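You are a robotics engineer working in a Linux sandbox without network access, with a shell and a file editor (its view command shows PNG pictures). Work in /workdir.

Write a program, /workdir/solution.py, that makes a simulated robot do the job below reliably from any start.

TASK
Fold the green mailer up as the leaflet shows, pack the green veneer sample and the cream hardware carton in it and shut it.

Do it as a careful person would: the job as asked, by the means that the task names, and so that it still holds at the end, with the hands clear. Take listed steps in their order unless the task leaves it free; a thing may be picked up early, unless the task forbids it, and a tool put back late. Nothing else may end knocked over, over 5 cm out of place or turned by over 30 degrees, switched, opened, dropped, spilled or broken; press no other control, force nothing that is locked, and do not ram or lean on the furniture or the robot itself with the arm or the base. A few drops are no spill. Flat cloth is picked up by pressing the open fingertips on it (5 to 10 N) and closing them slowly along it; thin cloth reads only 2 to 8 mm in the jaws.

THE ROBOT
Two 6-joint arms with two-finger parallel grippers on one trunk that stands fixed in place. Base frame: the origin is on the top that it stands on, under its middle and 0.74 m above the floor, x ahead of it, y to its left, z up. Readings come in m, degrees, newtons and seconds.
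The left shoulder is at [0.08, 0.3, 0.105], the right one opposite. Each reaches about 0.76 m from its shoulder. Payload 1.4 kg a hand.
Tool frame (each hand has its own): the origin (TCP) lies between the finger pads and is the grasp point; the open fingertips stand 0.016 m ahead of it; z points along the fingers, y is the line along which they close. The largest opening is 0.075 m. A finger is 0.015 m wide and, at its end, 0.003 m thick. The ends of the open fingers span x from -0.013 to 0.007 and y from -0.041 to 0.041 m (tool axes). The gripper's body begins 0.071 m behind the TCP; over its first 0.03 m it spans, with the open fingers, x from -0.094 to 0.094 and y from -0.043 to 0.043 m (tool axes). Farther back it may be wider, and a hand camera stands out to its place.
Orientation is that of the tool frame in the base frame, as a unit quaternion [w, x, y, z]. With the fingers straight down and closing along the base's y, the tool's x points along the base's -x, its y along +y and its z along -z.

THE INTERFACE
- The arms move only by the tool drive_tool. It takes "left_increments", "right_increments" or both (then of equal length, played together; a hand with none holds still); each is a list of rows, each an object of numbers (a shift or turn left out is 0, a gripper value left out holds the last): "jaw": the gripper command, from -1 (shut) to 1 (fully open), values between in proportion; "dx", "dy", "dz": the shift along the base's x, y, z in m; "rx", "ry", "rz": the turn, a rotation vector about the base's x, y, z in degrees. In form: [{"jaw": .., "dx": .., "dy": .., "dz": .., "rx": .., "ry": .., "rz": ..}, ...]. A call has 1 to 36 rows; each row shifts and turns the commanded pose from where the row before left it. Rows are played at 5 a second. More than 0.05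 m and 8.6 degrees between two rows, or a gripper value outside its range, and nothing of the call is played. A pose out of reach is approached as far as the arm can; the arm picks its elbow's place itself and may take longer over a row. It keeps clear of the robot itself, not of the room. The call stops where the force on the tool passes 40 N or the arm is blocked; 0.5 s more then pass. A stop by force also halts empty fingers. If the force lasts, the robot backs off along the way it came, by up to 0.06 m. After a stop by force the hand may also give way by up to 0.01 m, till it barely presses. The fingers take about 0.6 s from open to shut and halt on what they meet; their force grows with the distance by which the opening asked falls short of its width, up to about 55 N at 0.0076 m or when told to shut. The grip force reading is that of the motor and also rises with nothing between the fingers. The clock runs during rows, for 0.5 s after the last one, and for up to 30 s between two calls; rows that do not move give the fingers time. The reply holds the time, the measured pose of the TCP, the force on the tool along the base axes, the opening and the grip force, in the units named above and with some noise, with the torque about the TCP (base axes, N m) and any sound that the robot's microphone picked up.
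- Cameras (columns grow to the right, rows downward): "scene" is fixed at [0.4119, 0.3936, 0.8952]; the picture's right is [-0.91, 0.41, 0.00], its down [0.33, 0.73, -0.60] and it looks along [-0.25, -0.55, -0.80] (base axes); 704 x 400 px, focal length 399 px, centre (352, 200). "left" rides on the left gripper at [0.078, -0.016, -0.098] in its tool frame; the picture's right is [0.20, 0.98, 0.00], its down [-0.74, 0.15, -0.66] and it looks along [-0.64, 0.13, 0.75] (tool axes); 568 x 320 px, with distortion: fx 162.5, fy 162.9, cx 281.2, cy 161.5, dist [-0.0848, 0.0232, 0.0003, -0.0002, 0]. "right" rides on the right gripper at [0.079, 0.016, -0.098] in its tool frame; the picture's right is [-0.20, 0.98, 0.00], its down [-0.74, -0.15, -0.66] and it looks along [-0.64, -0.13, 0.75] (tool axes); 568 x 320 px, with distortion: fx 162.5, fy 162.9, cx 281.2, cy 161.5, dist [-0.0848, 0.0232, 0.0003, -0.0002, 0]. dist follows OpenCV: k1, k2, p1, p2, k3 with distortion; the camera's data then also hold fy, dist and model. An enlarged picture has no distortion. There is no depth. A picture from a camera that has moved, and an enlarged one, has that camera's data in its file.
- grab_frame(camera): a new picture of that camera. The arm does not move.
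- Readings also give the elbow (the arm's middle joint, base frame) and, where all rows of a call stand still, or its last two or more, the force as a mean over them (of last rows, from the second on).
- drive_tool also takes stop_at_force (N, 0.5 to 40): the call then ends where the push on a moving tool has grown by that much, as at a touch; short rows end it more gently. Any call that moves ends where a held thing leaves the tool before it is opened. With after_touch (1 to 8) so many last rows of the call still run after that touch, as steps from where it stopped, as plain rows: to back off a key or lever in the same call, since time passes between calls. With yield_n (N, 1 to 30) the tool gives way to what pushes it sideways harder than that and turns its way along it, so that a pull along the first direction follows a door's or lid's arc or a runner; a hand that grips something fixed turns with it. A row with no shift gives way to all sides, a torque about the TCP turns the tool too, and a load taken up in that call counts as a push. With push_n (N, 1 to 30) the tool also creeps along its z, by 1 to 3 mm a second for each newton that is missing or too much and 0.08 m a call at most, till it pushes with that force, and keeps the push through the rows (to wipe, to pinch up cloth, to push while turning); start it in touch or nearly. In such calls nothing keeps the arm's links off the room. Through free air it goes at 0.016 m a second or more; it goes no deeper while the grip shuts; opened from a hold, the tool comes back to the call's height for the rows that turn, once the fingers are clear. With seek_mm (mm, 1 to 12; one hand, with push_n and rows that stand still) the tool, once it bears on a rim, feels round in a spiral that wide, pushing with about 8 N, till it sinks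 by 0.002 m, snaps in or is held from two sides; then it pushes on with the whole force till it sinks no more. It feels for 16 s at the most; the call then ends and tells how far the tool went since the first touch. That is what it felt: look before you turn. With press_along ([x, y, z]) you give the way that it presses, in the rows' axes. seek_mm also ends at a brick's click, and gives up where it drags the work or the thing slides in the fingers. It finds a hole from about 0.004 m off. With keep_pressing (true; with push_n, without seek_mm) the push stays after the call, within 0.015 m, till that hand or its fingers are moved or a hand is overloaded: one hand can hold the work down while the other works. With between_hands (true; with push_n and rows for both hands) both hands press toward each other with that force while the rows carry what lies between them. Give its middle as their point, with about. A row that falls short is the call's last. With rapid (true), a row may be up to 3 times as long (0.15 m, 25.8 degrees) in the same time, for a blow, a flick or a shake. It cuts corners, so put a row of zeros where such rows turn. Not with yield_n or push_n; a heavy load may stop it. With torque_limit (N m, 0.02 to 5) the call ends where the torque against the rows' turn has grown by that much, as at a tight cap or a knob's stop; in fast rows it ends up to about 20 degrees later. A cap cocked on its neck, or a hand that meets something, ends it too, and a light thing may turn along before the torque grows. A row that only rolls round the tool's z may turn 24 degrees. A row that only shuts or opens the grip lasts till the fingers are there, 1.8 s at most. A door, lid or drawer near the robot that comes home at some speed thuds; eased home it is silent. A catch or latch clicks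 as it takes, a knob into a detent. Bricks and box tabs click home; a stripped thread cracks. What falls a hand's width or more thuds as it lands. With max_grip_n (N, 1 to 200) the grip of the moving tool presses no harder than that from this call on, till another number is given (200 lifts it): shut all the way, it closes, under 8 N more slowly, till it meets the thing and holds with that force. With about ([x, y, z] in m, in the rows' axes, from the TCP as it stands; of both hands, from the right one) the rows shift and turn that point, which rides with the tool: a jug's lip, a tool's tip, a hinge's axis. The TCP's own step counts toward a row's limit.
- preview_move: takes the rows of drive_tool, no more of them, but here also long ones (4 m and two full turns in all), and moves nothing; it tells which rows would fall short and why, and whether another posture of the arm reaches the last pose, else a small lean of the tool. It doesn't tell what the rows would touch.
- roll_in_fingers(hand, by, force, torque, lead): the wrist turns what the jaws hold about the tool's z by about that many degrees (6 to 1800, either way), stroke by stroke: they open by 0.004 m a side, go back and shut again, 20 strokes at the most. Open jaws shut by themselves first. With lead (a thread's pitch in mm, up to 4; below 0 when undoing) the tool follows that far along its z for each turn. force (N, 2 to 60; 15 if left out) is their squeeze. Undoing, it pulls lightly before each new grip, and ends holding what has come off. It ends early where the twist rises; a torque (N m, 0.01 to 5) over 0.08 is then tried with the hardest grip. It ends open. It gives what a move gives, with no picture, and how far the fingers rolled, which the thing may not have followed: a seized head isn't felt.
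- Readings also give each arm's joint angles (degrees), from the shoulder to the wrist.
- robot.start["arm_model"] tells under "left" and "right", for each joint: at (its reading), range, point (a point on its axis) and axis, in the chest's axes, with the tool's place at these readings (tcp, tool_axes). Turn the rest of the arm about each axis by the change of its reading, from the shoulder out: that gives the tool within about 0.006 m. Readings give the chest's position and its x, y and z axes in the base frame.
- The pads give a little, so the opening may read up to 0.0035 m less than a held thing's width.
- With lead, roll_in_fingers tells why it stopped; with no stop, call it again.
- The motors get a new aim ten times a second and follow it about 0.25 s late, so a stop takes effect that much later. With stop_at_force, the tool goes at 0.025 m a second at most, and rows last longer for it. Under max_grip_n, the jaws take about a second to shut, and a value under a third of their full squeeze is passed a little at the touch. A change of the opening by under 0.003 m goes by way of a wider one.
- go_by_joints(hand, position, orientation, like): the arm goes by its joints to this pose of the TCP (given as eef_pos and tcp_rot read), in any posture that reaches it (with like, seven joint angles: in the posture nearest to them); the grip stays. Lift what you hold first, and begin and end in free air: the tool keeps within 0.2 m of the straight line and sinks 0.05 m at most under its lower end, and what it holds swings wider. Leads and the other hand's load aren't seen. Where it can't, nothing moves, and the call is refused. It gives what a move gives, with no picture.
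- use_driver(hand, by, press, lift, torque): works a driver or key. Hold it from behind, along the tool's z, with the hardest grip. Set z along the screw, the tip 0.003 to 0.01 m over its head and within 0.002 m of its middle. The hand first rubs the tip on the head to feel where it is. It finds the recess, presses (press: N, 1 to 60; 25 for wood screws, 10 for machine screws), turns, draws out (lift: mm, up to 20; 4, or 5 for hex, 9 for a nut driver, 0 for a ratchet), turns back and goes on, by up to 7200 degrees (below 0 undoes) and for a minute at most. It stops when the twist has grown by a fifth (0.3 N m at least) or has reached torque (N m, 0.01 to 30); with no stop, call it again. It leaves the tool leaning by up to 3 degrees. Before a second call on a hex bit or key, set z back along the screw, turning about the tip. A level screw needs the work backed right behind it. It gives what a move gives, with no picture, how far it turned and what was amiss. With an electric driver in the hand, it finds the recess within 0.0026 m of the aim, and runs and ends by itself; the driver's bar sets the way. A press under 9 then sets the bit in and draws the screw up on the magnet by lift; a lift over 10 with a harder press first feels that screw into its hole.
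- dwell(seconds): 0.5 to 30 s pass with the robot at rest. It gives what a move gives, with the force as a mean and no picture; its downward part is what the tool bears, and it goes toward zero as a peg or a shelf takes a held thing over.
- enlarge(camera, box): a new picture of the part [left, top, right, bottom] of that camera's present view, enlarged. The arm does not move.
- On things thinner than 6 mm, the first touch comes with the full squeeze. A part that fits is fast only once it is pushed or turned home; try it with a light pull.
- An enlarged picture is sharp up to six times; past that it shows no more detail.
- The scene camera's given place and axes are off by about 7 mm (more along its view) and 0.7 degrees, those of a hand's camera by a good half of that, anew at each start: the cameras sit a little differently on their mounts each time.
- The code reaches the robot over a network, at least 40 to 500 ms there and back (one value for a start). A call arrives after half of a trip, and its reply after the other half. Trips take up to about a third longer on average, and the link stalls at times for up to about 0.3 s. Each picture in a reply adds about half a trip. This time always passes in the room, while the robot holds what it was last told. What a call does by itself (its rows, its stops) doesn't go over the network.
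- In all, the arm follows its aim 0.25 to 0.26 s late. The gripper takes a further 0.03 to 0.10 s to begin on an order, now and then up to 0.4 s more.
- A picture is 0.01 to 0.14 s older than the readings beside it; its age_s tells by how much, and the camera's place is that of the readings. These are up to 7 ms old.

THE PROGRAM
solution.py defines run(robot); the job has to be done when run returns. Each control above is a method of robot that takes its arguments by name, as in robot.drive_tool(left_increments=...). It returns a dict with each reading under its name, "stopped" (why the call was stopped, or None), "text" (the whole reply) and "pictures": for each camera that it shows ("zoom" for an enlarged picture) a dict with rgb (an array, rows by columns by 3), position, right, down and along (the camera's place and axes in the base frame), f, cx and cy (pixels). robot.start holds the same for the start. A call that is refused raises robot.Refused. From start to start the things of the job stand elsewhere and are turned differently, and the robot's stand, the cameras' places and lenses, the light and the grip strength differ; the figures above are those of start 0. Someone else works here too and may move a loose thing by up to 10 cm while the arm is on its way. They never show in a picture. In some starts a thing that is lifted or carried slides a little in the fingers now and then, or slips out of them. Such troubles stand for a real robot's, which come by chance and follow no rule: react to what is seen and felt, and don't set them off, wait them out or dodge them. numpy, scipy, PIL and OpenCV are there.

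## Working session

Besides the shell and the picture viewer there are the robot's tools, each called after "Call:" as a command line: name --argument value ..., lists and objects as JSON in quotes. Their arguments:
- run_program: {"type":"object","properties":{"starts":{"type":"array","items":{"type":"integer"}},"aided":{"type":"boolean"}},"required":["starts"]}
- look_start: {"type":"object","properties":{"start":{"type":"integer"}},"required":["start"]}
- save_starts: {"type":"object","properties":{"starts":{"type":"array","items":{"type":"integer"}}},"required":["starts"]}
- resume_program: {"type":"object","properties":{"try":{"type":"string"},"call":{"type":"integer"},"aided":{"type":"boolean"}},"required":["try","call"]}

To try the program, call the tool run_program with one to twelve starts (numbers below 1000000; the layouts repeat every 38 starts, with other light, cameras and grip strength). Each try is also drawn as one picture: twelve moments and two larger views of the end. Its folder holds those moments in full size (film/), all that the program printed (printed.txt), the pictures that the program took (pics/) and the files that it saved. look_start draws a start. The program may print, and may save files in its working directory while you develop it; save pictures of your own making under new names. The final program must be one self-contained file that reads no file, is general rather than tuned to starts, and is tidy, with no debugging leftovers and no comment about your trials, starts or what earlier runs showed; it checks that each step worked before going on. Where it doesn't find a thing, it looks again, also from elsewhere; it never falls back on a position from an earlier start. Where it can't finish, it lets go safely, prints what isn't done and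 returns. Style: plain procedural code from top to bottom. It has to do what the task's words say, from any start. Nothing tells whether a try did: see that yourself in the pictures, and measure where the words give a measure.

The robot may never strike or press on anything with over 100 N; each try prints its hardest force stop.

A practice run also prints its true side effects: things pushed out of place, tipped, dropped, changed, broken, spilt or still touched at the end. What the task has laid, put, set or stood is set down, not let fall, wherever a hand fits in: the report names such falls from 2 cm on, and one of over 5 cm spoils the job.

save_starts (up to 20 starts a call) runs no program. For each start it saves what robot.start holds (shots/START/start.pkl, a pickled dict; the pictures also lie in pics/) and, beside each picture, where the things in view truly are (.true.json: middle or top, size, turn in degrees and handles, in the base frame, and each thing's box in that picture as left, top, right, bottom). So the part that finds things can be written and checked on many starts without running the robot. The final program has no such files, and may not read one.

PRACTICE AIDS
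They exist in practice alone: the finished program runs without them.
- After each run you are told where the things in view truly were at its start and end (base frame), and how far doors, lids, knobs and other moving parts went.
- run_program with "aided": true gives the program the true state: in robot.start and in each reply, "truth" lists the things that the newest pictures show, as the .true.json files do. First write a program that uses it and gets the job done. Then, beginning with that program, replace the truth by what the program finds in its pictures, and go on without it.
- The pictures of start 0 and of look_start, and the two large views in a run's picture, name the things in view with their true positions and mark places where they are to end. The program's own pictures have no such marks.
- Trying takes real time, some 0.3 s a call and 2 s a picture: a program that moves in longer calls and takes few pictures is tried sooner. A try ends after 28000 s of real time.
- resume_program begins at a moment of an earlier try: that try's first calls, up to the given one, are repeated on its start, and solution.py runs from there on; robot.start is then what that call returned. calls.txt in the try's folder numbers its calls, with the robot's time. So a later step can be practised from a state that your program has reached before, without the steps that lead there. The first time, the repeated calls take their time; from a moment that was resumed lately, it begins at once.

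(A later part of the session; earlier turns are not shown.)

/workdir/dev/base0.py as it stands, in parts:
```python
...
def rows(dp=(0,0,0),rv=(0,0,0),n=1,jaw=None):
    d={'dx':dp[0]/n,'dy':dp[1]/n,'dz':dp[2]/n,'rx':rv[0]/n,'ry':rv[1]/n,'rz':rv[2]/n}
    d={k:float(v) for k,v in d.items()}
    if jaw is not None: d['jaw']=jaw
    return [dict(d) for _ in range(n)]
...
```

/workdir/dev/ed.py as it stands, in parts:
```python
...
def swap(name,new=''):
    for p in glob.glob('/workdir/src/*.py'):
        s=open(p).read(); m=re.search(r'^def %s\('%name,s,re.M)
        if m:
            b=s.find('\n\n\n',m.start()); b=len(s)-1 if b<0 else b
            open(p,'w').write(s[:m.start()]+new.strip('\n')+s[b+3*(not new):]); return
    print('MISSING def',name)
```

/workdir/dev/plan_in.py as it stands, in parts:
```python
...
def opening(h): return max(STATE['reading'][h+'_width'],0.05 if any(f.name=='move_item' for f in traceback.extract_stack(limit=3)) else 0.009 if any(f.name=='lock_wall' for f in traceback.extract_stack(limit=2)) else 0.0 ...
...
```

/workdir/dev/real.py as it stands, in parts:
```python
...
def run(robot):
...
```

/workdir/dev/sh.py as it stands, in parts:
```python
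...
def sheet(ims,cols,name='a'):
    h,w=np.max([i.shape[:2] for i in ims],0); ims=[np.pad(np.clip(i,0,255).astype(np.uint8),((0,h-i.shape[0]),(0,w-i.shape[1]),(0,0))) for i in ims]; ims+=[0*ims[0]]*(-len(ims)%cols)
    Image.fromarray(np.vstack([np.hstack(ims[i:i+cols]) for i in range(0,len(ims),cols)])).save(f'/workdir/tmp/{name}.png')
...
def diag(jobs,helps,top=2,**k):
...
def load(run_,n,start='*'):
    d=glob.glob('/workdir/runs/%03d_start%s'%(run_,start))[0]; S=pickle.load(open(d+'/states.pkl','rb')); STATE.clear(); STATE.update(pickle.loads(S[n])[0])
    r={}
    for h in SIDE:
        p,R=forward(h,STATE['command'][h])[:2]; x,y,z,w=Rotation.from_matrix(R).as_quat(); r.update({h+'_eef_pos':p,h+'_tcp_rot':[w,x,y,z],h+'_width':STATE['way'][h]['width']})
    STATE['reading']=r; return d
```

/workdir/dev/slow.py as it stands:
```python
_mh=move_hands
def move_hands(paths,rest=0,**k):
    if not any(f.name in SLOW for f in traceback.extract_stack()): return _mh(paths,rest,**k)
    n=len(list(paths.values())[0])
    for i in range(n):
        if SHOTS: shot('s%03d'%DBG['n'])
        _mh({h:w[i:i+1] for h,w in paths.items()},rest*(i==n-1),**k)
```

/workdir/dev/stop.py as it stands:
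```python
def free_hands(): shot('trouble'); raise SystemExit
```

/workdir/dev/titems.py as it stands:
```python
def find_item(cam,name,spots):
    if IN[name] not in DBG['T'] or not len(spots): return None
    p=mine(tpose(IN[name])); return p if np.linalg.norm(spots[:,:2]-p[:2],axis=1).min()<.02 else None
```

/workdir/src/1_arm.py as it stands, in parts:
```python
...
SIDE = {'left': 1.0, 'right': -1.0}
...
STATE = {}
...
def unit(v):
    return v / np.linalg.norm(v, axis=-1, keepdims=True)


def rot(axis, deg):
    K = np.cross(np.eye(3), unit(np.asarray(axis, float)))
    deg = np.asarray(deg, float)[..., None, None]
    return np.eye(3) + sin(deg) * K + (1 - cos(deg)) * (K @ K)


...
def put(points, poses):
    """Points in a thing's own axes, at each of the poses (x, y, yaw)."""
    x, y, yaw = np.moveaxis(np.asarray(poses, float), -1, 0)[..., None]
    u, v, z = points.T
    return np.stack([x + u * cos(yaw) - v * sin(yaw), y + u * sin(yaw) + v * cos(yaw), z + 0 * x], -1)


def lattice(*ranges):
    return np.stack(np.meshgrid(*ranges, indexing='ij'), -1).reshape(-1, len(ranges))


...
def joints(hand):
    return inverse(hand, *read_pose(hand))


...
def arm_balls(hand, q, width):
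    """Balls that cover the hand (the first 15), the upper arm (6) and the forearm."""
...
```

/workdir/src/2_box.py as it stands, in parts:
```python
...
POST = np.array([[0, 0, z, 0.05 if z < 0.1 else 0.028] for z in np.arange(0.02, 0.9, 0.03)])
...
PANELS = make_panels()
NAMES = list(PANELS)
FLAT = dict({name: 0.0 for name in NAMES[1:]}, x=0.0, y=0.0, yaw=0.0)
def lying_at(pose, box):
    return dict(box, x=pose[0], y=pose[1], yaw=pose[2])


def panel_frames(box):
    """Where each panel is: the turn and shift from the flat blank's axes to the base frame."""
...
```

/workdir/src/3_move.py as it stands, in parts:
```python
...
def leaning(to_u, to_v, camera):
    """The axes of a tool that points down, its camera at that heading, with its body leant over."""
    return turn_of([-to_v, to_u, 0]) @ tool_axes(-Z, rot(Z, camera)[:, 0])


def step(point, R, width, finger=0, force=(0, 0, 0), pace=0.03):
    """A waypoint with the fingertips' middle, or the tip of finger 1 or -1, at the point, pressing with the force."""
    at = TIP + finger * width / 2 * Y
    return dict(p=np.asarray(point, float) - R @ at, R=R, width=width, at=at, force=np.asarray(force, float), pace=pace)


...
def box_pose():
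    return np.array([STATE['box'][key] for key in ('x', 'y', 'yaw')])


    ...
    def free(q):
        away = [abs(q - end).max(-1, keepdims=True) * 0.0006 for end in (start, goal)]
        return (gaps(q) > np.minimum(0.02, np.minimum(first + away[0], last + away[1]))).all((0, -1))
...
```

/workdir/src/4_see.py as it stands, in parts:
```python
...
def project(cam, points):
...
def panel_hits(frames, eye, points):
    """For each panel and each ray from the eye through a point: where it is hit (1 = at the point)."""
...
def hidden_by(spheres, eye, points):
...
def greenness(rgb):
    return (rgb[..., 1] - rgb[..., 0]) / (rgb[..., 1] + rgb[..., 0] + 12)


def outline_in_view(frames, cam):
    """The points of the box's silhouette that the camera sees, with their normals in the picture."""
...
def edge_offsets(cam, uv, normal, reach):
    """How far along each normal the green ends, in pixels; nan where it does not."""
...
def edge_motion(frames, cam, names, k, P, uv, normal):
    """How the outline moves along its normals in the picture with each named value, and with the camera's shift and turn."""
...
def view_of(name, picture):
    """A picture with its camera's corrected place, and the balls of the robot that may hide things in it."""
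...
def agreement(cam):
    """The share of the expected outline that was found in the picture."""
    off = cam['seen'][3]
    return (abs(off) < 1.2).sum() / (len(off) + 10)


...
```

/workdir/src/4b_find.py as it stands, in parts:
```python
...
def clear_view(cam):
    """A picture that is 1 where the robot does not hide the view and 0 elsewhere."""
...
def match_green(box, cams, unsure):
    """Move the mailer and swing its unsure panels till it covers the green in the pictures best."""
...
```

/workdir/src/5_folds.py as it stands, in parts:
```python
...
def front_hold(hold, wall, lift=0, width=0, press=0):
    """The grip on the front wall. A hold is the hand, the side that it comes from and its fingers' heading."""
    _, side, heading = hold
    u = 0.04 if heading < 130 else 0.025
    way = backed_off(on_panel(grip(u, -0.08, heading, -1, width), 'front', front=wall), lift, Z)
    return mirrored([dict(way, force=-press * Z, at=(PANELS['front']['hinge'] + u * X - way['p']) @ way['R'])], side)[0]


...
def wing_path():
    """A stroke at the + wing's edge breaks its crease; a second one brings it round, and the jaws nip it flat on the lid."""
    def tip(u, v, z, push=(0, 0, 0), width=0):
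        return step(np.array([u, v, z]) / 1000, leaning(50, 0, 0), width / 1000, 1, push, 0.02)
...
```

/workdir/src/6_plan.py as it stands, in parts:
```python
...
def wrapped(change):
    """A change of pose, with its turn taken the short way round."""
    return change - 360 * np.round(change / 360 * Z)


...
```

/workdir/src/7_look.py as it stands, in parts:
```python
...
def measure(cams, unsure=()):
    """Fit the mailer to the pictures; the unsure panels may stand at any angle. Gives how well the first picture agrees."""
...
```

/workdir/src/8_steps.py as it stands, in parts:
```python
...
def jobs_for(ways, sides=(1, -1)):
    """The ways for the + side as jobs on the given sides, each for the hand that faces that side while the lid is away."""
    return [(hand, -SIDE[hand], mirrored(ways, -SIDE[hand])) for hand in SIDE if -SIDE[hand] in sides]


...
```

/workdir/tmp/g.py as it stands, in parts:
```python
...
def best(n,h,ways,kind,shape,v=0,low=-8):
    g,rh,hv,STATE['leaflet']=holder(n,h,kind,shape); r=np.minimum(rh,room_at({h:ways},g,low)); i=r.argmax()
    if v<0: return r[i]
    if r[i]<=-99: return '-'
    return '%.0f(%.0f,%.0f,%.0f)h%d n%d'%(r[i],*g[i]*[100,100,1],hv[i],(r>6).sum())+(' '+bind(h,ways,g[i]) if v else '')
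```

Call:
resume_program --try "058_start26" --call 265 --aided true

```text
start 26: the program ran to its end; ended at 1000 s after 102 calls; force stops 0; side effects: sample box front is still touched; picture: runs/061_start26/film.png
truly, at the start (base frame, m): green mailer middle [0.246, -0.018, 0.002], turned 49.0 degrees; green veneer sample middle [0.312, -0.277, 0.008], turned -155.0 degrees; green mailer inside top [0.243, -0.016, 0.003], turned 49.0 degrees; cream hardware carton middle [0.254, 0.339, 0.009], turned 5.0 degrees; green mailer right inner wall middle [0.373, 0.131, 0.002], turned to 0.0 degrees (shut 90.0, open 0.0); green mailer right wall top middle [0.352, 0.105, 0.002], turned to 0.0 degrees (shut 90.0, open 0.0); green mailer left front ear middle [0.233, -0.165, 0.002], turned to -0.0 degrees (shut 90.0, open 0.0); green mailer right back ear middle [0.259, 0.128, 0.002], turned to 0.0 degrees (shut 90.0, open 0.0); green mailer right outer wall middle [0.33, 0.08, 0.002], turned to -0.0 degrees (shut 90.0, open 0.0); green mailer front wall middle [0.312, -0.075, 0.002], turned to 0.0 degrees (shut 90.0, open 0.0); green mailer right lid wing middle [0.186, 0.177, 0.002], turned to 0.0 degrees (shut 90.0, open 0.0); green mailer right front ear middle [0.389, 0.017, 0.002], turned to -0.0 degrees (shut 90.0, open 0.0); green mailer left outer wall middle [0.162, -0.116, 0.002], turned to -0.0 degrees (shut 90.0, open 0.0); green mailer left wall top middle [0.14, -0.142, 0.002], turned to 0.0 degrees (shut 90.0, open 0.0); green mailer left inner wall middle [0.118, -0.167, 0.002], turned to 0.0 degrees (shut 90.0, open 0.0); green mailer back wall middle [0.18, 0.038, 0.002], turned to -0.0 degrees (shut 90.0, open 0.0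)
truly, at the end (base frame, m): green mailer middle [0.258, 0.056, 0.002], turned -74.0 degrees; green veneer sample middle [0.254, 0.057, 0.011], turned -73.0 degrees; green mailer inside top [0.262, 0.057, 0.003], turned -74.0 degrees; cream hardware carton middle [0.256, 0.051, 0.028], turned -77.0 degrees; green mailer front wall middle [0.203, 0.04, 0.032], turned to 88.2 degrees (shut 90.0, open 0.0); green mailer left front ear middle [0.2, 0.138, 0.031], turned to 89.5 degrees (shut 90.0, open 0.0); green mailer left inner wall middle [0.233, 0.144, 0.033], turned to 91.5 degrees (shut 90.0, open 0.0); green mailer left outer wall middle [0.231, 0.15, 0.032], turned to 89.5 degrees (shut 90.0, open 0.0); green mailer left wall top middle [0.232, 0.147, 0.063], turned to 87.8 degrees (shut 90.0, open 0.0); green mailer right wall top middle [0.284, -0.036, 0.063], turned to 86.3 degrees (shut 90.0, open 0.0); green mailer left back ear middle [0.261, 0.156, 0.03], turned to 89.5 degrees (shut 90.0, open 0.0); green mailer right front ear middle [0.253, -0.045, 0.031], turned to 89.5 degrees (shut 90.0, open 0.0); green mailer right lid wing middle [0.33, -0.037, 0.117], turned to 15.9 degrees (shut 90.0, open 0.0); green mailer right outer wall middle [0.285, -0.039, 0.032], turned to 89.6 degrees (shut 90.0, open 0.0); green mailer right inner wall middle [0.283, -0.032, 0.033], turned to 93.0 degrees (shut 90.0, open 0.0); green mailer back wall middle [0.311, 0.071, 0.032], turned to 91.2 degrees (shut 90.0, open 0.0)
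truly, parts that move: green mailer right inner wall turns from 90 (shut) to 0 (open) degrees: 0 at the start, 0 to 109 on the way, 93 at the end; green mailer right wall top turns from 90 (shut) to 0 (open) degrees: 0 at the start, 0 to 86.6 on the way, 86.3 at the end; green mailer left front ear turns from 90 (shut) to 0 (open) degrees: -0 at the start, -0 to 89.5 on the way, 89.5 at the end; green mailer right back ear turns from 90 (shut) to 0 (open) degrees: 0 at the start, 0 to 89.5 on the way, 89.5 at the end; green mailer right outer wall turns from 90 (shut) to 0 (open) degrees: -0 at the start, -0 to 89.9 on the way, 89.6 at the end; green mailer front wall turns from 90 (shut) to 0 (open) degrees: 0 at the start, 0 to 90.5 on the way, 88.2 at the end; green mailer right lid wing turns from 90 (shut) to 0 (open) degrees: 0 at the start, -0.1 to 16 on the way, 15.9 at the end; green mailer right front ear turns from 90 (shut) to 0 (open) degrees: -0 at the start, -0 to 89.5 on the way, 89.5 at the end
Folding the wing+ panel: the mailer does not look as expected.
```

```bash
cd /workdir; ./lg - 26 v
```

```text
== 061_start26

>#269 roll_second_wall outer+; plan r13(26,8,-96) -1 125; .272 ta363 l[0 0 1]F[0 0 1]w2 fe-=0 be-=0; .273 br380 l[3 4 1]F[0 -1 1]w2 ; l#276 r 0.53 M26,6,-97 e-1,2,1 fe-=90 be-=90; .277 ro548 l[1 1 0]F[2 1 11]w2 ; .279 lo556 r[1 -7 3]F[-1 -1 2]w9 B=86 o+=90 t+=71 i+=109 fe+=90 be+=90; .280 lo559 r[0 -3 -2]F[0 0 -1]w30 t+=76 i+=104; ! 282 heard: click, click; .282 lo563 r[-1 -3 0]F[0 0 0]w30 t+=87 i+=93; l#285 r 0.49 M26,6,-97 e2,0,-1 ; l#288 r 0.57 M26,6,-97 e3,1,0 ;
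>#288 pack ; .289 re353 l[-1 -1 -2]F[0 -1 -2]w40 ; loc#291 v [30 -48 225] e [0 0 0]; plan r13(26,6,-108) -1 125; .294 ta363 l[1 2 1]F[0 0 2]w2 ; .295 br380 l[1 3 1]F[-1 0 0]w2 ; l#298 r 0.54 M26,5,-108 e3,-1,0 ; .299 re353 l[0 -1 -3]F[1 0 -1]w40 ; l#302 r 0.51 M26,5,-108 e2,1,0 ; loc#305 v [30 -48 225] e [0 0 0]; .307 mo631 r[-1 -4 -3]F[-1 -1 -2]w52 ; .309 mo639 r[0 -4 -5]F[0 0 -2]w52 ; .311 mo643 r[-1 -4 3]F[0 -1 1]w52 ; .312 mo645 r[0 -2 -4]F[1 0 -2]w63 ; moved#312 v r;
>#312 pack ; loc#314 h [-6 39 44] e [0 0 0]; plan l13(26,6,-72) 1 125; .317 ta363 r[-2 -2 2]F[2 -1 2]w2 ; .318 br380 r[-1 -3 1]F[0 -1 -1]w2 ; l#321 l 0.64 M26,6,-73 e1,1,0 ; .322 re353 r[-2 -3 -3]F[0 0 0]w40 ; l#325 l 0.60 M26,6,-73 e3,2,0 ; loc#329 h [-6 39 44] e [0 0 0]; .331 mo631 l[2 2 -3]F[1 0 -2]w47 ; .332 mo639 l[2 1 -2]F[-1 -1 -1]w47 ; .335 mo643 l[1 0 0]F[-1 0 1]w47 ; .336 mo645 l[-2 0 -4]F[-1 1 -1]w62 ; moved#336 h l;
>#336 fold_wing wing-; plan l13(26,6,-73) 1 125; .339 ta363 r[-2 -2 2]F[0 -1 1]w2 ; .340 fo571 r[0 -2 0]F[-1 -1 10]w2 ; .343 fo572 l[0 0 -2]F[1 0 0]w34 w-=88; l#346 l 0.74 M26,6,-73 e2,0,0 ;
>#346 fold_wing wing+; plan r13(26,6,-73) -1 100; .347 re353 r[-1 -2 -3]F[0 0 -2]w40 ; l#351 l 0.64 M26,6,-73 e1,1,0 ; .353 ta363 l[1 1 0]F[-1 0 2]w2 ; .354 fo571 l[0 0 -1]F[0 -2 10]w2 ; .357 fo572 r[-2 -2 -2]F[0 0 0]w34 tilt2 B=91 L=6 w+=13; l#360 r 0.21 M26,6,-74 e-20,-8,0 w+=16 ~w+10; l#363 r 0.27 M26,6,-74 e-17,-7,0 ; l#366 r 0.23 M26,6,-74 e-16,-5,0 ;
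TROUBLE#366 the mailer does not look as expected look;
END#367 t999 real602 F88 B91 L4 T1 o+90 t+86 i+93 fe+90 be+90 w+16 o-90 t-88 i-92 fe-90 be-90 w-88;cpu131 dwell 1:0 grab_ 19:24 drive 69:428 enlar 13:16;
```

```bash
cd /workdir && cat >> dev/sh.py <<'E'
TN={'front':'front wall','back':'back wall','lid':'lid','tuck':'tuck flap'}
for t_,s_ in (('+','right'),('-','left')): TN.update({'outer'+t_:s_+' outer wall','top'+t_:s_+' wall top','inner'+t_:s_+' inner wall','front ear'+t_:s_+' front ear','back ear'+t_:s_+' back ear','wing'+t_:s_+' lid wing'})
@lru_cache(4)
def _pics(d): return pickle.load(open(d+'/pics.pkl','rb'))
def pic(run_,n,start='*'):
    """the camera of picture-call n, and the true box in the program's frame"""
    d=load(run_,n-1,start); p=[p for p in _pics(d) if p[0]==n][0]; STATE['reading']=p[3]; T=p[4]; cam=view_of(p[1],p[2])
    if 'green mailer' not in T: return cam,None
    o=pickle.loads(pickle.load(open(d+'/states.pkl','rb'))[n-1])[1]; m=T['green mailer']; xy=rot(Z,o[2])[:2,:2]@m['centre'][:2]+o[:2]
    return cam,dict(FLAT,x=xy[0],y=xy[1],yaw=m['yaw']+o[2],**{k:T['green mailer '+t]['now'] for k,t in TN.items() if 'green mailer '+t in T})
def draw(cam,box=None,k=1):
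    im=cv2.resize((255*(cam['rgb']/255)**.8).astype(np.uint8),None,fx=k,fy=k)
    if box is not None:
        _,P,uv,nm=outline_in_view(panel_frames(box),cam); off=edge_offsets(cam,uv,nm,3) if len(uv) else []
        for p,o in zip(uv,off): cv2.circle(im,tuple(int(v) for v in (p+.5)*k),1,(255,255,0) if abs(o)<1.2 else (255,0,0) if np.isnan(o) else (0,128,255),-1)
    return im
E
python3 - <<'E'
exec(open('dev/sh.py').read())
I=[]
for n in (359,360,363,301):
    c,b=pic(61,n); I.append(cv2.resize(draw(c,b),(568,320)))
sheet(I,2)
E
```

```text
(no output)
```

View /workdir/tmp/a.png

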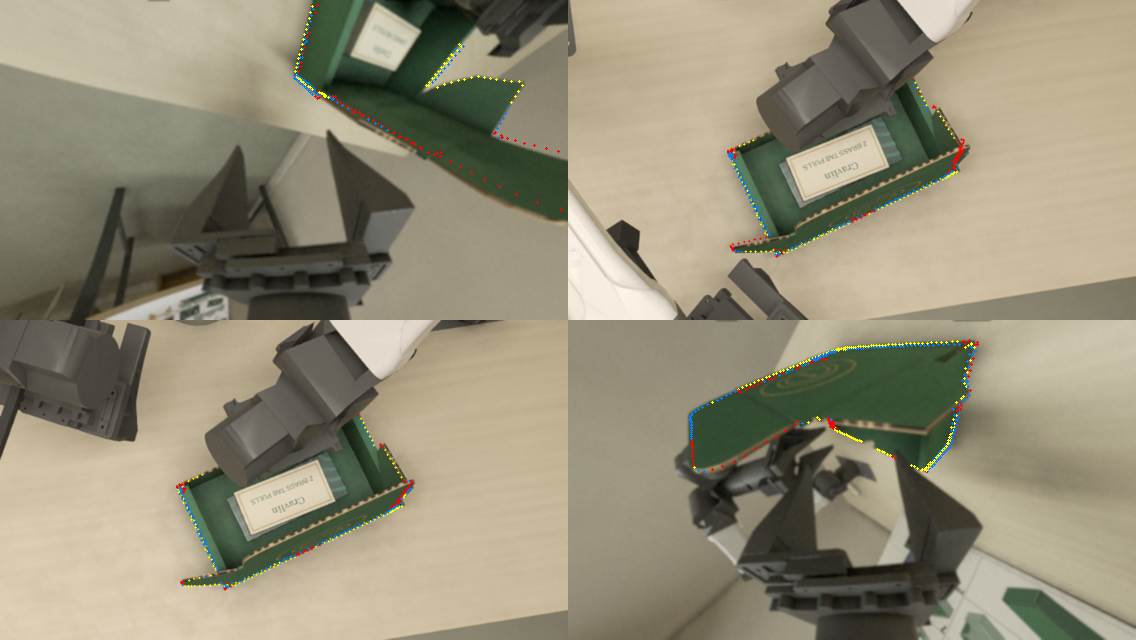

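```bash
cd /workdir && grep -A9 "def wing_path" tmp/src_old/5_folds.py | tail -7; ./ed <<'E'
sub(4,"cam['seen'] = (k, uv, normal, off)","cam['misses'] = off / slack(cam, P)",
"""            rows.append(J[np.isfinite(off)])
            offsets.append(off[np.isfinite(off)])""","""            rows.append((J / slack(cam, P)[:, None])[np.isfinite(off)])
            offsets.append(cam['misses'][np.isfinite(off)])""",
"""    off = cam['seen'][3]
    return (abs(off) < 1.2).sum() / (len(off) + 10)""","""    return (abs(cam['misses']) < 1.2).sum() / (len(cam['misses']) + 10)""",
"def fit_box(",'''def slack(cam, points):
    """How far (pixels) the outline may be off at the points, since the card is thick and not quite flat."""
    return np.hypot(0.8, 0.001 * cam['fx'] / ((points - cam['p']) @ cam['R'][:, 2]))


def fit_box(''',
"robot=np.vstack([POST] + [arm_balls","robot=np.vstack([POST, PACKED[:3 * len(STATE['packed'])]] + [arm_balls")
sub(2,"POST = ","PACKED = lattice([-0.04, 0, 0.04], [0], [0.025], [0.034])\nPOST = ")
sub(7,"""    J = np.hstack(edge_motion(frames, cam, list(free), *outline_in_view(frames, cam))) * np.r_[list(free.values()), cam['sigma']]
""","""    outline = outline_in_view(frames, cam)
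    J = np.hstack(edge_motion(frames, cam, list(free), *outline)) * np.r_[list(free.values()), cam['sigma']] / slack(cam, outline[1])[:, None]
""","uniform([0.18, 0, 0, 0, -30]","uniform([farthest / 2 + 0.01, 0, 0, 0, -30]")
E
cat > tmp/t1.py <<'E'
exec(open('dev/sh.py').read())
for n,m,u in ((359,360,['wing+']),(301,302,[]),(284,285,['outer+']),(345,346,['wing-'])):
    z=pic(61,m)[0]; c,b=pic(61,n); a=measure([c,z],u); print(n,round(a,2),{k:round((STATE['box'][k]-b[k])*(1000 if k in'xy' else 1),1) for k in ['x','y','yaw']+u})
load(61,346)
for lu,lv,cam in ((50,0,0),(50,22,0),(35,22,0),(20,22,0),(50,15,180),(35,20,180),(30,20,-90),(30,20,90)):
    W=wing_path(); W=[step(w['p']+w['R']@w['at'],leaning(lu,lv,cam),0,0,w['force']) for w in W[:9]]+W[9:]
    print(lu,lv,cam,end=': ');diag(jobs_for(W,[1]),lambda hold, side: [front_hold(hold, 88, press=10)],1)
E
python3 tmp/t1.py
```

```text
        return step([u / 1000, v / 1000, 0.122], leaning(45, 0, 180), width / 1000, -1, -push * X, 0.02)
    first = [under_flap((150, 84, 120), 45), under_flap((126, 78, 110), 45)] + [under_flap((124, 24, 110), 45, (-1, -3, 0))] * 2
    second = [under_flap((155, 35, 120), 45), under_flap((140, 84, 120), 45), under_flap((112, 80, 118), 45),
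              under_flap((111, 35, 118), 45, (-1.3, -2.7, 0)), under_flap((101, 22, 120), 45, (-2.7, -1.3, 0))]
    return first + second + [astride(102, 24, 54, 2), astride(80, 26, 52, 3), astride(60, 33, 42, 2)] + [
        astride(62, 56, 0)] * 3 + [astride(62, 40, 34), astride(130, 40, 34)]

359 0.26 {'x': np.float64(-19.8), 'y': np.float64(-8.6), 'yaw': np.float64(0.3), 'wing+': np.float64(-6.7)}
301 0.56 {'x': np.float64(2.0), 'y': np.float64(0.6), 'yaw': np.float64(-0.2)}
284 0.55 {'x': np.float64(1.9), 'y': np.float64(-0.3), 'yaw': np.float64(-0.7), 'outer+': np.float64(1.2)}
345 0.77 {'x': np.float64(2.3), 'y': np.float64(0.7), 'yaw': np.float64(0.2), 'wing-': np.float64(-0.4)}
50 0 0: r alone30 30 n1261 (-1, 125) [   0.225    0.    -102.   ] 30own@2 35J3@2 36J4@4 / 32J3@2 39table@1 41J4@0 gap101 w11b3-w0b26 card47 w17b26
50 22 0: r alone30 30 n780 (1, 125) [   0.345    0.075 -162.   ] 31J3@0 35post@4 40table@16 / 30J4@0 39table@0 43J3@2 gap-10 w11b9-w0b26 card28 w17b26
35 22 0: r alone30 30 n942 (1, 125) [   0.33   -0.06 -174.  ] 31J4@16 33J3@1 39own@0 / 31J4@0 39table@0 51post@0 gap-10 w11b9-w0b26 card28 w17b26
20 22 0: r alone30 30 n1057 (1, 125) [   0.33   -0.06 -174.  ] 30J4@0 40table@16 44J3@10 / 31J4@0 39table@0 51post@0 gap-10 w11b9-w0b26 card28 w17b26
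50 15 180: r alone16 16 n390 (-1, 100) [  0.195   0.045 -84.   ] 16J4@0 16J6@8 41table@11 / 24J4@0 33own@1 39table@1 gap52 w11b9-w0b26 card78 w17b26
35 20 180: r alone13 14 n32 (1, 125) [   0.375   -0.12  -198.   ] 13J6@8 15post@4 16J4@16 / 39table@0 50J4@0 113post@0 gap15 w11b9-w0b26 card53 w17b26
30 20 -90: r alone30 24 n555 (-1, 135) [   0.225    0.045 -114.   ] 24J4@0 32own@16 36J3@16 / 24J4@0 26table@1 29J3@2 gap126 w11b1-w0b9 card17 w17b26
30 20 90: r alone30 30 n1034 (1, 125) [   0.33   -0.03 -174.  ] 32J4@16 33own@0 37post@4 / 33J4@0 39table@0 46post@0 gap-9 w11b9-w0b26 card30 w17b26
```

```bash
cd /workdir && ./ed <<'E'
sub(2,"PACKED = lattice([-0.04, 0, 0.04], [0], [0.025], [0.034])\n","")
sub(4,"""               robot=np.vstack([POST, PACKED[:3 * len(STATE['packed'])]] + [arm_balls(hand, joints(hand), opening(hand)) for hand in SIDE]))
""","""               robot=np.vstack([POST] + [arm_balls(hand, joints(hand), opening(hand)) for hand in SIDE]))
""")
sub('4b',"""        green = np.tanh((greenness(cam['rgb']) - 0.085) / 0.04) * clear_view(cam)
""","""        green = np.tanh((greenness(cam['rgb']) - 0.085) / 0.04) * clear_view(cam)
        if STATE['packed']:
            contents = project(cam, put(lattice([-0.08, 0.08], [-0.045, 0.045], [0.015, 0.04]), box_pose()))
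            cv2.fillConvexPoly(green, cv2.convexHull(contents.astype(np.int32)), 0)
""")
sub(5,"""    def tip(u, v, z, push=(0, 0, 0), width=0):
        return step(np.array([u, v, z]) / 1000, leaning(50, 0, 0), width / 1000, 1, push, 0.02)
    first = [tip(150, 84, 120), tip(126, 78, 112)] + [tip(124, 24, 112, (-1, -3, 0))] * 2
""","""    def tip(u, v, z, push=(0, 0, 0), width=0):
        return step(np.array([u, v, z]) / 1000, leaning(50, 22 * (z <= 120), 0), width / 1000, 1, push, 0.02)
    first = [tip(150, 84, 120), tip(128, 78, 110), tip(128, 54, 110)] + [tip(119, 20, 110, (-1.5, -3, 0))] * 2
""","tip(112, 80, 120), tip(111, 35, 120,","tip(117, 80, 116), tip(114, 35, 116,")
E
cat > tmp/t1.py <<'E'
exec(open('dev/sh.py').read())
f=lambda B:[round(float(B[k]-b[k])*(1000 if k in'xy' else 1),1) for k in ['x','y','yaw']+u]
for n,m,u in ((359,360,['wing+']),):
    z=pic(61,m)[0]; c,b=pic(61,n); print(f(STATE['box']),[f(match_green(STATE['box'],cc,u)) for cc in ([c],[z],[c,z])]); a=measure([c,z],u); print(n,round(a,2),f(STATE['box']))
E
python3 tmp/t1.py
```

```text
[1.5, 1.8, 1.0, 76.0] [[-23.5, -5.7, -3.5, -16.0], [-8.5, -3.2, 1.0, 76.0], [-21.0, -3.2, -2.0, -8.0]]
359 0.26 [-19.8, -8.6, 0.3, -6.7]
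```

```bash
cd /workdir && ./ed <<'E'
sub('4b',"def match_green(box, cams, unsure):","def match_green(box, cams, names):",
'"""Move the mailer and swing its unsure panels till it covers the green in the pictures best."""','"""Change the named values till the mailer covers the green in the pictures best."""',
"for name in ['x', 'y', 'yaw'] + list(unsure):","for name in names:","if name in unsure and size > 1:","if name in PANELS and size > 1:")
sub(2,"FLAT = ","POSE = ('x', 'y', 'yaw')\nFLAT = ")
sub(3,"for key in ('x', 'y', 'yaw')]","for key in POSE]")
sub(7,"[cam], ())","[cam], POSE)","close, ())","close, POSE)")
swap('measure','''def measure(cams, unsure=()):
    """Fit the mailer to the pictures; the unsure panels may stand at any angle. Gives how well the pictures agree."""
    free = dict({name: 8 if name in unsure else 2 for name in NAMES[1:] if abs(STATE['box'][name]) > 3 or name in unsure + ('lid',)},
                x=0.006, y=0.006, yaw=2.5)
    fits = [fit_box(match_green(STATE['box'], cams, names), cams, free, (10, 6, 4, 3, 3)) for names in (unsure, unsure + POSE)]
    STATE['box'], cams, _ = max(fits, key=lambda fit: agreement(fit[1]))
    return agreement(cams)
''')
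swap('agreement','''def agreement(cams):
    """The share of the expected outline that was found in the pictures."""
    misses = np.concatenate([cam['misses'] for cam in cams])
    return (abs(misses) < 1.2).sum() / (len(misses) + 10)
''')
sub(7,"agreement(fitted)","agreement([fitted])")
E
cat > dev/looks.py <<'E'
"""replay the looks of runs offline: python3 dev/looks.py run[:start] ..."""
exec(open('/workdir/dev/sh.py').read())
def job(a):
    r,st,n=a; d=load(r,n-1,st); P={p[0]:p for p in _pics(d)}
    z=[pic(r,n+1,st)[0]] if n+1 in P else []; c,b=pic(r,n,st)
    if b is None or not z: return ''
    u=tuple(k for k in NAMES[1:] if abs(STATE['box'][k]-b[k])>9 and 'ear' not in k)[:2]; t=time.time(); a=measure([c]+z,u); B=STATE['box']
    e=(box_pose()-[b[k] for k in POSE]); e=np.r_[1000*e[:2]@rot(Z,b['yaw'])[:2,:2],wrapped(e)[2]]
    return '%d:%d(%.0f,%.0f,%.0f%s)'%(n,100*a,*np.round(e)+0,''.join(' %s%.0f'%(k[0],B[k]-b[k]) for k in u))
from multiprocessing import Pool
J=[]
for a in sys.argv[1:]:
    r,st=(a.split(':')+['*'])[:2]; d=glob.glob('/workdir/runs/%03d_start%s'%(int(r),st))[0]
    J+=[(int(r),st,p[0]) for p in _pics(d) if 'look' in p[5] and p[1]!='scene']
print(*Pool(2).map(job,J))
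E
time python3 dev/looks.py 58 61
```

```text
157:93(0,1,0) 167:84(-1,1,0) 174:90(0,1,0) 180:84(1,1,0) 185:81(0,1,-1) 191:71(0,1,0) 196:88(0,-1,0) 204:74(0,2,0) 210:79(-1,-1,0) 215:85(1,-1,0) 224:88(-2,-1,0) 229:88(-2,-1,1) 235:84(0,0,0) 244:87(0,1,-1) 253:74(2,0,0 o-0 t-5) 264:67(-5,1,0 o-6) 271:71(-4,-1,0 o1) 274:63(-4,0,0 o-4) 277:72(-2,-1,0 o1) 282:64(0,-2,0) 275:57(-3,-1,1) 284:60(0,2,-1) 287:55(1,4,0) 297:63(0,3,0) 301:59(-1,2,0) 320:64(-1,1,0) 324:58(-1,3,0) 345:60(-1,2,0) 350:58(-1,1,0) 359:54(2,-2,0 w76) 362:47(2,-20,1) 365:52(-2,-19,1)
real	0m4.358s
user	0m7.621s
sys	0m0.422s
```

```bash
cd /workdir && sed -i 's/off=edge_offsets(cam,uv,nm,3) if len(uv) else \[\]/off=edge_offsets(cam,uv,nm,3)\/slack(cam,P) if len(uv) else []/' dev/sh.py; cat > tmp/t1.py <<'E'
exec(open('dev/sh.py').read())
I=[]
for n in (284,324):
    z=pic(61,n+1)[0]; c,b=pic(61,n); measure([c,z]); B,C,_=fit_box(STATE['box'],[c,z],{},(3,3)); print([round(agreement([c]),2) for c in C],[len(c['misses']) for c in C],z['fx'])
    I+=[draw(C[0],B),draw(C[1],B)[40:360,100:600]]
sheet(I,2)
E
python3 tmp/t1.py
```

```text
[np.float64(0.54), np.float64(0.57)] [196, 390] 1538.9
[np.float64(0.62), np.float64(0.57)] [390, 233] 1144.3
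```

View /workdir/tmp/a.png

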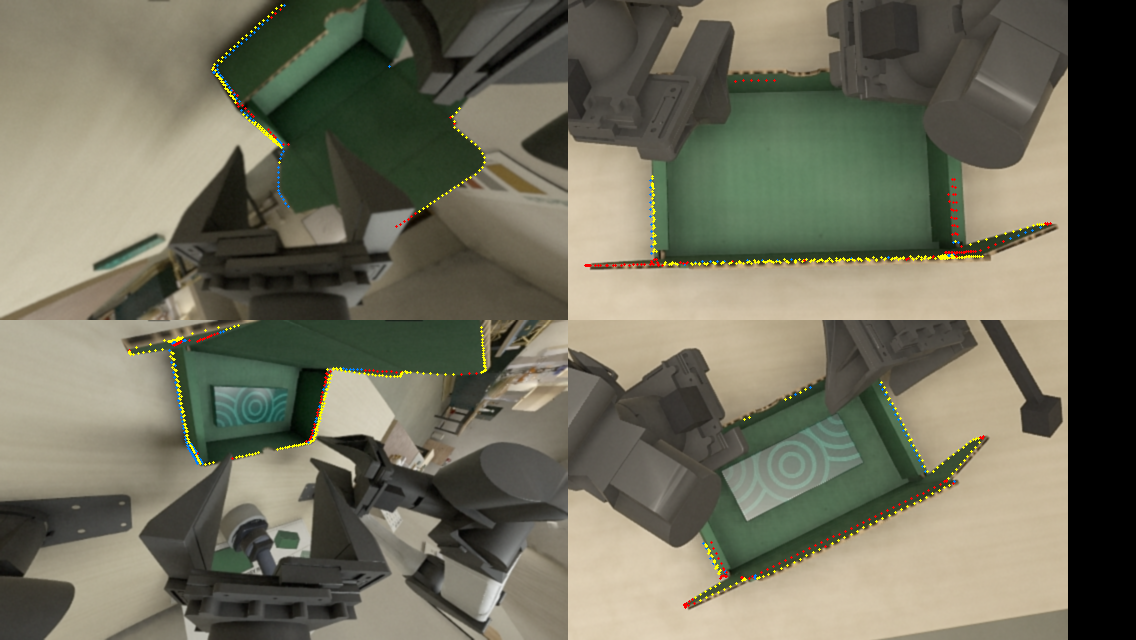

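```bash
cd /workdir && ./ed <<'E'
sub(4,"""    out = np.cross(ray, along)
    out *= (3 / cam['fx'] * (ray @ cam['R'][:, 2]) / np.linalg.norm(out, axis=1) + 0.003 / np.linalg.norm(out, axis=1))[:, None]
""","",
"""    ok &= np.isinf(panel_hits(frames, cam['p'], P + out)).all(0)
    ok &= ~hidden_by(cam['robot'], cam['p'], P)
""","""    ok &= (abs((unit(ray) * R[:, :, 2]).sum(1)) > 0.12) & ~hidden_by(cam['robot'], cam['p'], P)
    for out in (0.0012, 0.003 + 3 / cam['fx'] * ray @ cam['R'][:, 2:]):
        ok[ok] = np.isinf(panel_hits(frames, cam['p'], (P + out * unit(np.cross(ray, along)))[ok])).all(0)
""")
E
time python3 dev/looks.py 58 61
```

```text
157:93(0,1,0) 167:87(-1,1,0) 174:91(0,1,0) 180:89(-2,1,0) 185:85(0,1,-1) 191:76(-1,0,0) 196:89(0,-1,0) 204:82(0,2,0) 210:85(-1,-1,0) 215:90(1,-1,0) 224:91(-2,-1,0) 229:92(-2,-1,1) 235:89(0,0,0) 244:90(0,1,-1) 253:83(2,0,0 o-0 t-6) 264:77(0,0,1 o1) 271:83(-3,-1,0 o1) 274:61(-1,3,0 o1) 277:78(-3,-2,0 o0) 282:77(0,-2,0) 275:77(-3,0,0) 284:79(-1,2,0) 287:82(1,3,0) 297:90(-2,1,0) 301:82(-3,0,0) 320:87(0,0,0) 324:88(1,2,0) 345:75(1,1,0) 350:90(1,1,0) 359:54(0,-2,0 w76) 362:63(-1,-20,0) 365:57(-5,-21,0)
real	0m4.106s
user	0m7.325s
sys	0m0.363s
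```

```bash
cd /workdir && ./ed <<'E'
sub('4b',"def match_green(box, cams, names):","def match_green(box, cams, names, far=False):",
'covers the green in the pictures best."""','covers the green in the pictures best; it may have moved far."""',
"""    best = dict(box)
""","""    shifts = lattice(*[np.arange(-6, 7) * 0.02] * 2, range(-30, 31, 15)) if far else [0 * Z]
    best = max((lying_at(shift + [box[name] for name in POSE], box) for shift in shifts), key=cover)
""")
sub(7,"""    fits = [fit_box(match_green(STATE['box'], cams, names), cams, free, (10, 6, 4, 3, 3)) for names in (unsure, unsure + POSE)]
    STATE['box'], cams, _ = max(fits, key=lambda fit: agreement(fit[1]))
    return agreement(cams)
""","""    before, best = STATE['box'], -1
    for names, far in ((unsure, False), (unsure + POSE, False), (unsure + POSE, True), (tuple(free), False)):
        box, fitted, _ = fit_box(match_green(before, cams, names, far), cams, free, (10, 6, 4, 3, 3))
        if agreement(fitted) > best:
            STATE['box'], best = box, agreement(fitted)
        if best > 0.7 and names != unsure:
            break
    return best
""","""        STATE['box'] = lying_at(box_pose(), before)
        if measure(cams, unsure) > 0.5:""","""        STATE['box'] = before
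        if measure(cams, unsure) > enough:""","""    for _ in range(3):
        q = mailer_views""","""    for enough in (0.68, 0.62, 0.5):
        q = mailer_views""")
E
./rs 61 336 fold_wing; ./mk dev/real.py dev/titems.py dev/res.py dev/stop.py
```

```text
(no output)
```

Call:
resume_program --try "061_start26" --call 336 --aided true

```text
start 26: the program ran to its end; ended at 1096 s after 83 calls; force stops 0; side effects: none; picture: runs/062_start26/film.png
truly, at the start (base frame, m): green mailer middle [0.246, -0.018, 0.002], turned 49.0 degrees; green veneer sample middle [0.312, -0.277, 0.008], turned -155.0 degrees; green mailer inside top [0.243, -0.016, 0.003], turned 49.0 degrees; cream hardware carton middle [0.254, 0.339, 0.009], turned 5.0 degrees; green mailer right inner wall middle [0.373, 0.131, 0.002], turned to 0.0 degrees (shut 90.0, open 0.0); green mailer right wall top middle [0.352, 0.105, 0.002], turned to 0.0 degrees (shut 90.0, open 0.0); green mailer left front ear middle [0.233, -0.165, 0.002], turned to -0.0 degrees (shut 90.0, open 0.0); green mailer right back ear middle [0.259, 0.128, 0.002], turned to 0.0 degrees (shut 90.0, open 0.0); green mailer right outer wall middle [0.33, 0.08, 0.002], turned to -0.0 degrees (shut 90.0, open 0.0); green mailer front wall middle [0.312, -0.075, 0.002], turned to 0.0 degrees (shut 90.0, open 0.0); green mailer right lid wing middle [0.186, 0.177, 0.002], turned to 0.0 degrees (shut 90.0, open 0.0); green mailer right front ear middle [0.389, 0.017, 0.002], turned to -0.0 degrees (shut 90.0, open 0.0); green mailer left outer wall middle [0.162, -0.116, 0.002], turned to -0.0 degrees (shut 90.0, open 0.0); green mailer left wall top middle [0.14, -0.142, 0.002], turned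 to 0.0 degrees (shut 90.0, open 0.0); green mailer left inner wall middle [0.118, -0.167, 0.002], turned to 0.0 degrees (shut 90.0, open 0.0); green mailer back wall middle [0.18, 0.038, 0.002], turned to -0.0 degrees (shut 90.0, open 0.0)
truly, at the end (base frame, m): green mailer left wall top middle [0.296, 0.122, 0.063], turned to 87.8 degrees (shut 90.0, open 0.0); green mailer left outer wall middle [0.297, 0.125, 0.032], turned to 89.6 degrees (shut 90.0, open 0.0); green mailer left lid wing middle [0.295, 0.113, 0.038], turned to 90.4 degrees (shut 90.0, open 0.0); green mailer left inner wall middle [0.295, 0.118, 0.033], turned to 91.5 degrees (shut 90.0, open 0.0); green mailer right wall top middle [0.245, -0.062, 0.063], turned to 86.3 degrees (shut 90.0, open 0.0); green mailer right outer wall middle [0.245, -0.065, 0.032], turned to 89.6 degrees (shut 90.0, open 0.0); green mailer right inner wall middle [0.247, -0.058, 0.033], turned to 93.1 degrees (shut 90.0, open 0.0); green mailer right lid wing middle [0.249, -0.054, 0.038], turned to 90.8 degrees (shut 90.0, open 0.0); green mailer lid middle [0.271, 0.03, 0.06], turned to 91.6 degrees (shut 90.0, open 0.0); green mailer front wall middle [0.216, 0.045, 0.032], turned to 89.5 degrees (shut 90.0, open 0.0); green mailer tuck flap middle [0.219, 0.044, 0.031], turned to 88.0 degrees (shut 90.0, open 0.0); green mailer back wall middle [0.325, 0.015, 0.032], turned to 90.8 degrees (shut 90.0, open 0.0)
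truly, parts that move: green mailer right inner wall turns from 90 (shut) to 0 (open) degrees: 0 at the start, 0 to 109 on the way, 93.1 at the end; green mailer right wall top turns from 90 (shut) to 0 (open) degrees: 0 at the start, 0 to 86.6 on the way, 86.3 at the end; green mailer left front ear turns from 90 (shut) to 0 (open) degrees: -0 at the start, -0 to 89.5 on the way, 89.5 at the end; green mailer right back ear turns from 90 (shut) to 0 (open) degrees: 0 at the start, 0 to 89.5 on the way, 89.5 at the end; green mailer right outer wall turns from 90 (shut) to 0 (open) degrees: -0 at the start, -0 to 89.9 on the way, 89.6 at the end; green mailer front wall turns from 90 (shut) to 0 (open) degrees: 0 at the start, 0 to 91.3 on the way, 89.5 at the end; green mailer right lid wing turns from 90 (shut) to 0 (open) degrees: 0 at the start, -0.1 to 172 on the way, 90.8 at the end; green mailer right front ear turns from 90 (shut) to 0 (open) degrees: -0 at the start, -0 to 89.5 on the way, 89.5 at the end
```

```bash
cd /workdir; ./lg - 26 v
```

```text
== 062_start26

>#340 fold_wing wing-; plan l13(27,3,-66) 1 125; .343 ta378 r[-2 -2 1]F[-1 0 2]w2 fe-=0; .344 br395 r[-3 -2 0]F[-1 -1 1]w2 ; l#347 l 0.91 M27,3,-66 e3,1,0 fe-=90; .348 fo586 r[-1 -3 -1]F[0 -1 10]w2 ; .351 fo587 l[1 0 0]F[1 0 1]w34 w-=91; l#354 l 0.86 M27,3,-66 e0,-2,0 ;
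>#354 fold_wing wing+; plan r13(27,3,-102) -1 125; .356 br395 r[-1 -1 1]F[1 0 -1]w2 ; l#359 l 0.82 M28,3,-102 e1,0,0 ; .360 re368 r[0 -3 -2]F[0 0 0]w40 ; l#364 l 0.88 M28,3,-102 e1,0,0 ; .366 ta378 l[1 0 1]F[0 1 1]w2 ; .367 fo586 l[-2 -1 0]F[0 0 10]w2 ; .370 fo587 r[-3 -1 0]F[-1 1 0]w34 B=89 w+=91; l#373 r 0.78 M28,3,-103 e-3,1,0 ;
>#373 shut_lid ; plan l13(27,3,-102) 1 125; .374 re368 l[0 -1 -2]F[1 0 0]w40 ; l#377 l 0.82 M28,3,-103 e1,0,0 ; .380 sh603 l[2 7 4]F[0 0 2]w0 L=88; l#383 r 0.91 M28,2,-103 e-3,2,0 ; .385 sh606 r[-1 1 0]F[-1 1 0]w0 ; .386 sh607 l[3 4 2]F[-1 0 0]w0 L=80; .387 ag598 l[1 4 1]F[1 1 2]w0 L=86; .388 ag598 l[0 4 6]F[-1 -2 7]w0 T=14; .389 ag598 l[-1 7 8]F[0 -4 7]w0 T=49; .390 ag598 l[4 3 4]F[-1 -4 2]w0 F=91 T=59; .391 ag598 l[1 0 1]F[0 -5 4]w0 T=63; .392 ag598 l[-1 7 0]F[-1 -4 -1]w0 L=72 T=91; .393 ag598 l[0 8 0]F[0 -3 0]w0 L=56 T=101; .394 ag598 l[0 9 3]F[-1 -2 0]w0 L=46 T=108; .395 ag598 l[1 10 3]F[-1 -4 0]w0 L=41 T=120; .396 ag598 l[1 11 4]F[-1 -3 2]w0 T=128; .397 ag598 l[1 1 1]F[1 -1 0]w0 L=52 T=84; .398 ag598 l[2 1 0]F[1 1 0]w0 T=66; .399 ag598 l[1 0 -1]F[1 1 1]w0 ; .400 ag598 l[1 0 2]F[1 -1 0]w0 ; .401 ag598 l[1 -1 0]F[0 0 1]w0 L=58 T=78; .402 ag598 l[0 -1 0]F[1 -1 2]w0 T=94; .403 ag598 l[0 0 2]F[0 -3 0]w0 T=106; .404 ag598 l[0 2 3]F[0 -3 2]w0 T=118; .405 ag598 l[0 4 6]F[1 -5 2]w0 L=62 T=122; .406 ag598 l[-1 4 4]F[-1 -3 1]w0 L=68 T=118; .407 ag598 l[-1 1 0]F[1 1 0]w0 T=105; .408 ag598 l[0 0 0]F[-2 -1 -2]w0 ; .409 ag598 l[-1 0 0]F[0 0 0]w0 ; .410 ag598 l[-5 -6 -6]F[0 1 1]w0 L=78 T=100; .411 ag598 l[-6 -7 -1]F[0 0 10]w0 L=92 T=88; .412 ag598 l[-4 -3 -1]F[1 0 0]w0 ; .413 ag598 l[-1 0 -3]F[0 0 -1]w0 ; .414 sh609 r[0 -3 -1]F[1 -2 -2]w0 ; l#417 l 0.86 M27,3,-105 e1,0,0 ;
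END#419 t1096 real588 F90 B91 L92 T88 o+90 t+86 i+93 fe+90 be+90 w+91 o-90 t-88 i-92 fe-90 be-89 w-90;cpu34 dwell 1:0 grab_ 11:13 drive 63:255 enlar 8:7;
```

View /workdir/runs/062_start26/film.png

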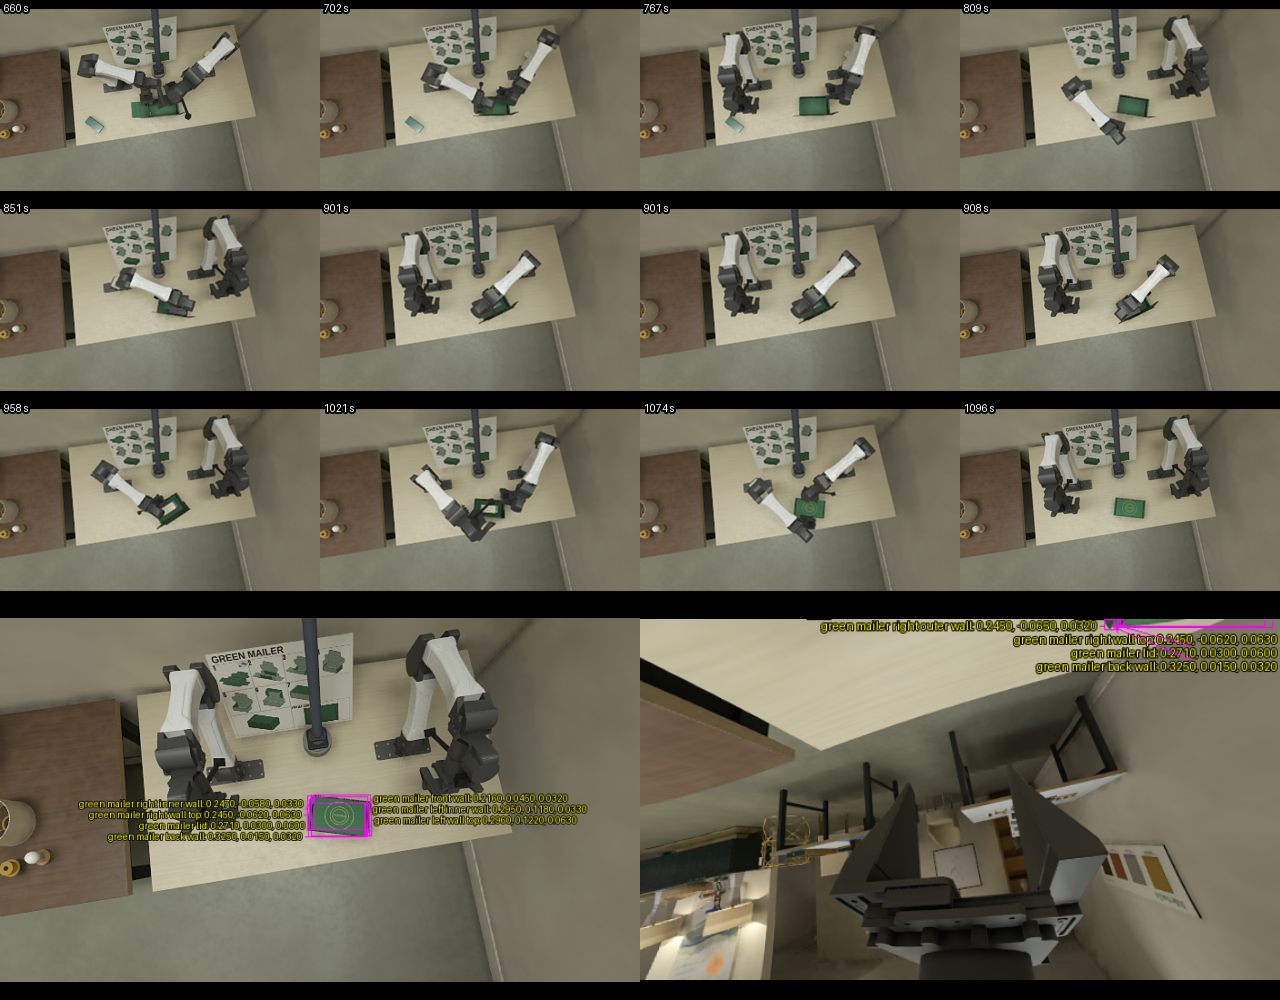

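```bash
cd /workdir
cp -r src tmp/src_062; python3 - <<'E'
exec(open('dev/sh.py').read())
I=[]
for r in (55,61):
    d=glob.glob('runs/%03d*'%r)[0]
    for p in _pics(d):
        if 'locate' in p[5]: I.append(p[2]['rgb']); print(r,p[0],end='; ')
sheet([cv2.resize(i,None,fx=.7,fy=.7,interpolation=cv2.INTER_AREA) for i in I[:12]],3)
E
```

```text
55 31; 55 33; 55 35; 55 37; 55 39; 55 69; 55 71; 55 80; 55 83; 61 291; 61 305; 61 314; 61 329; 
```

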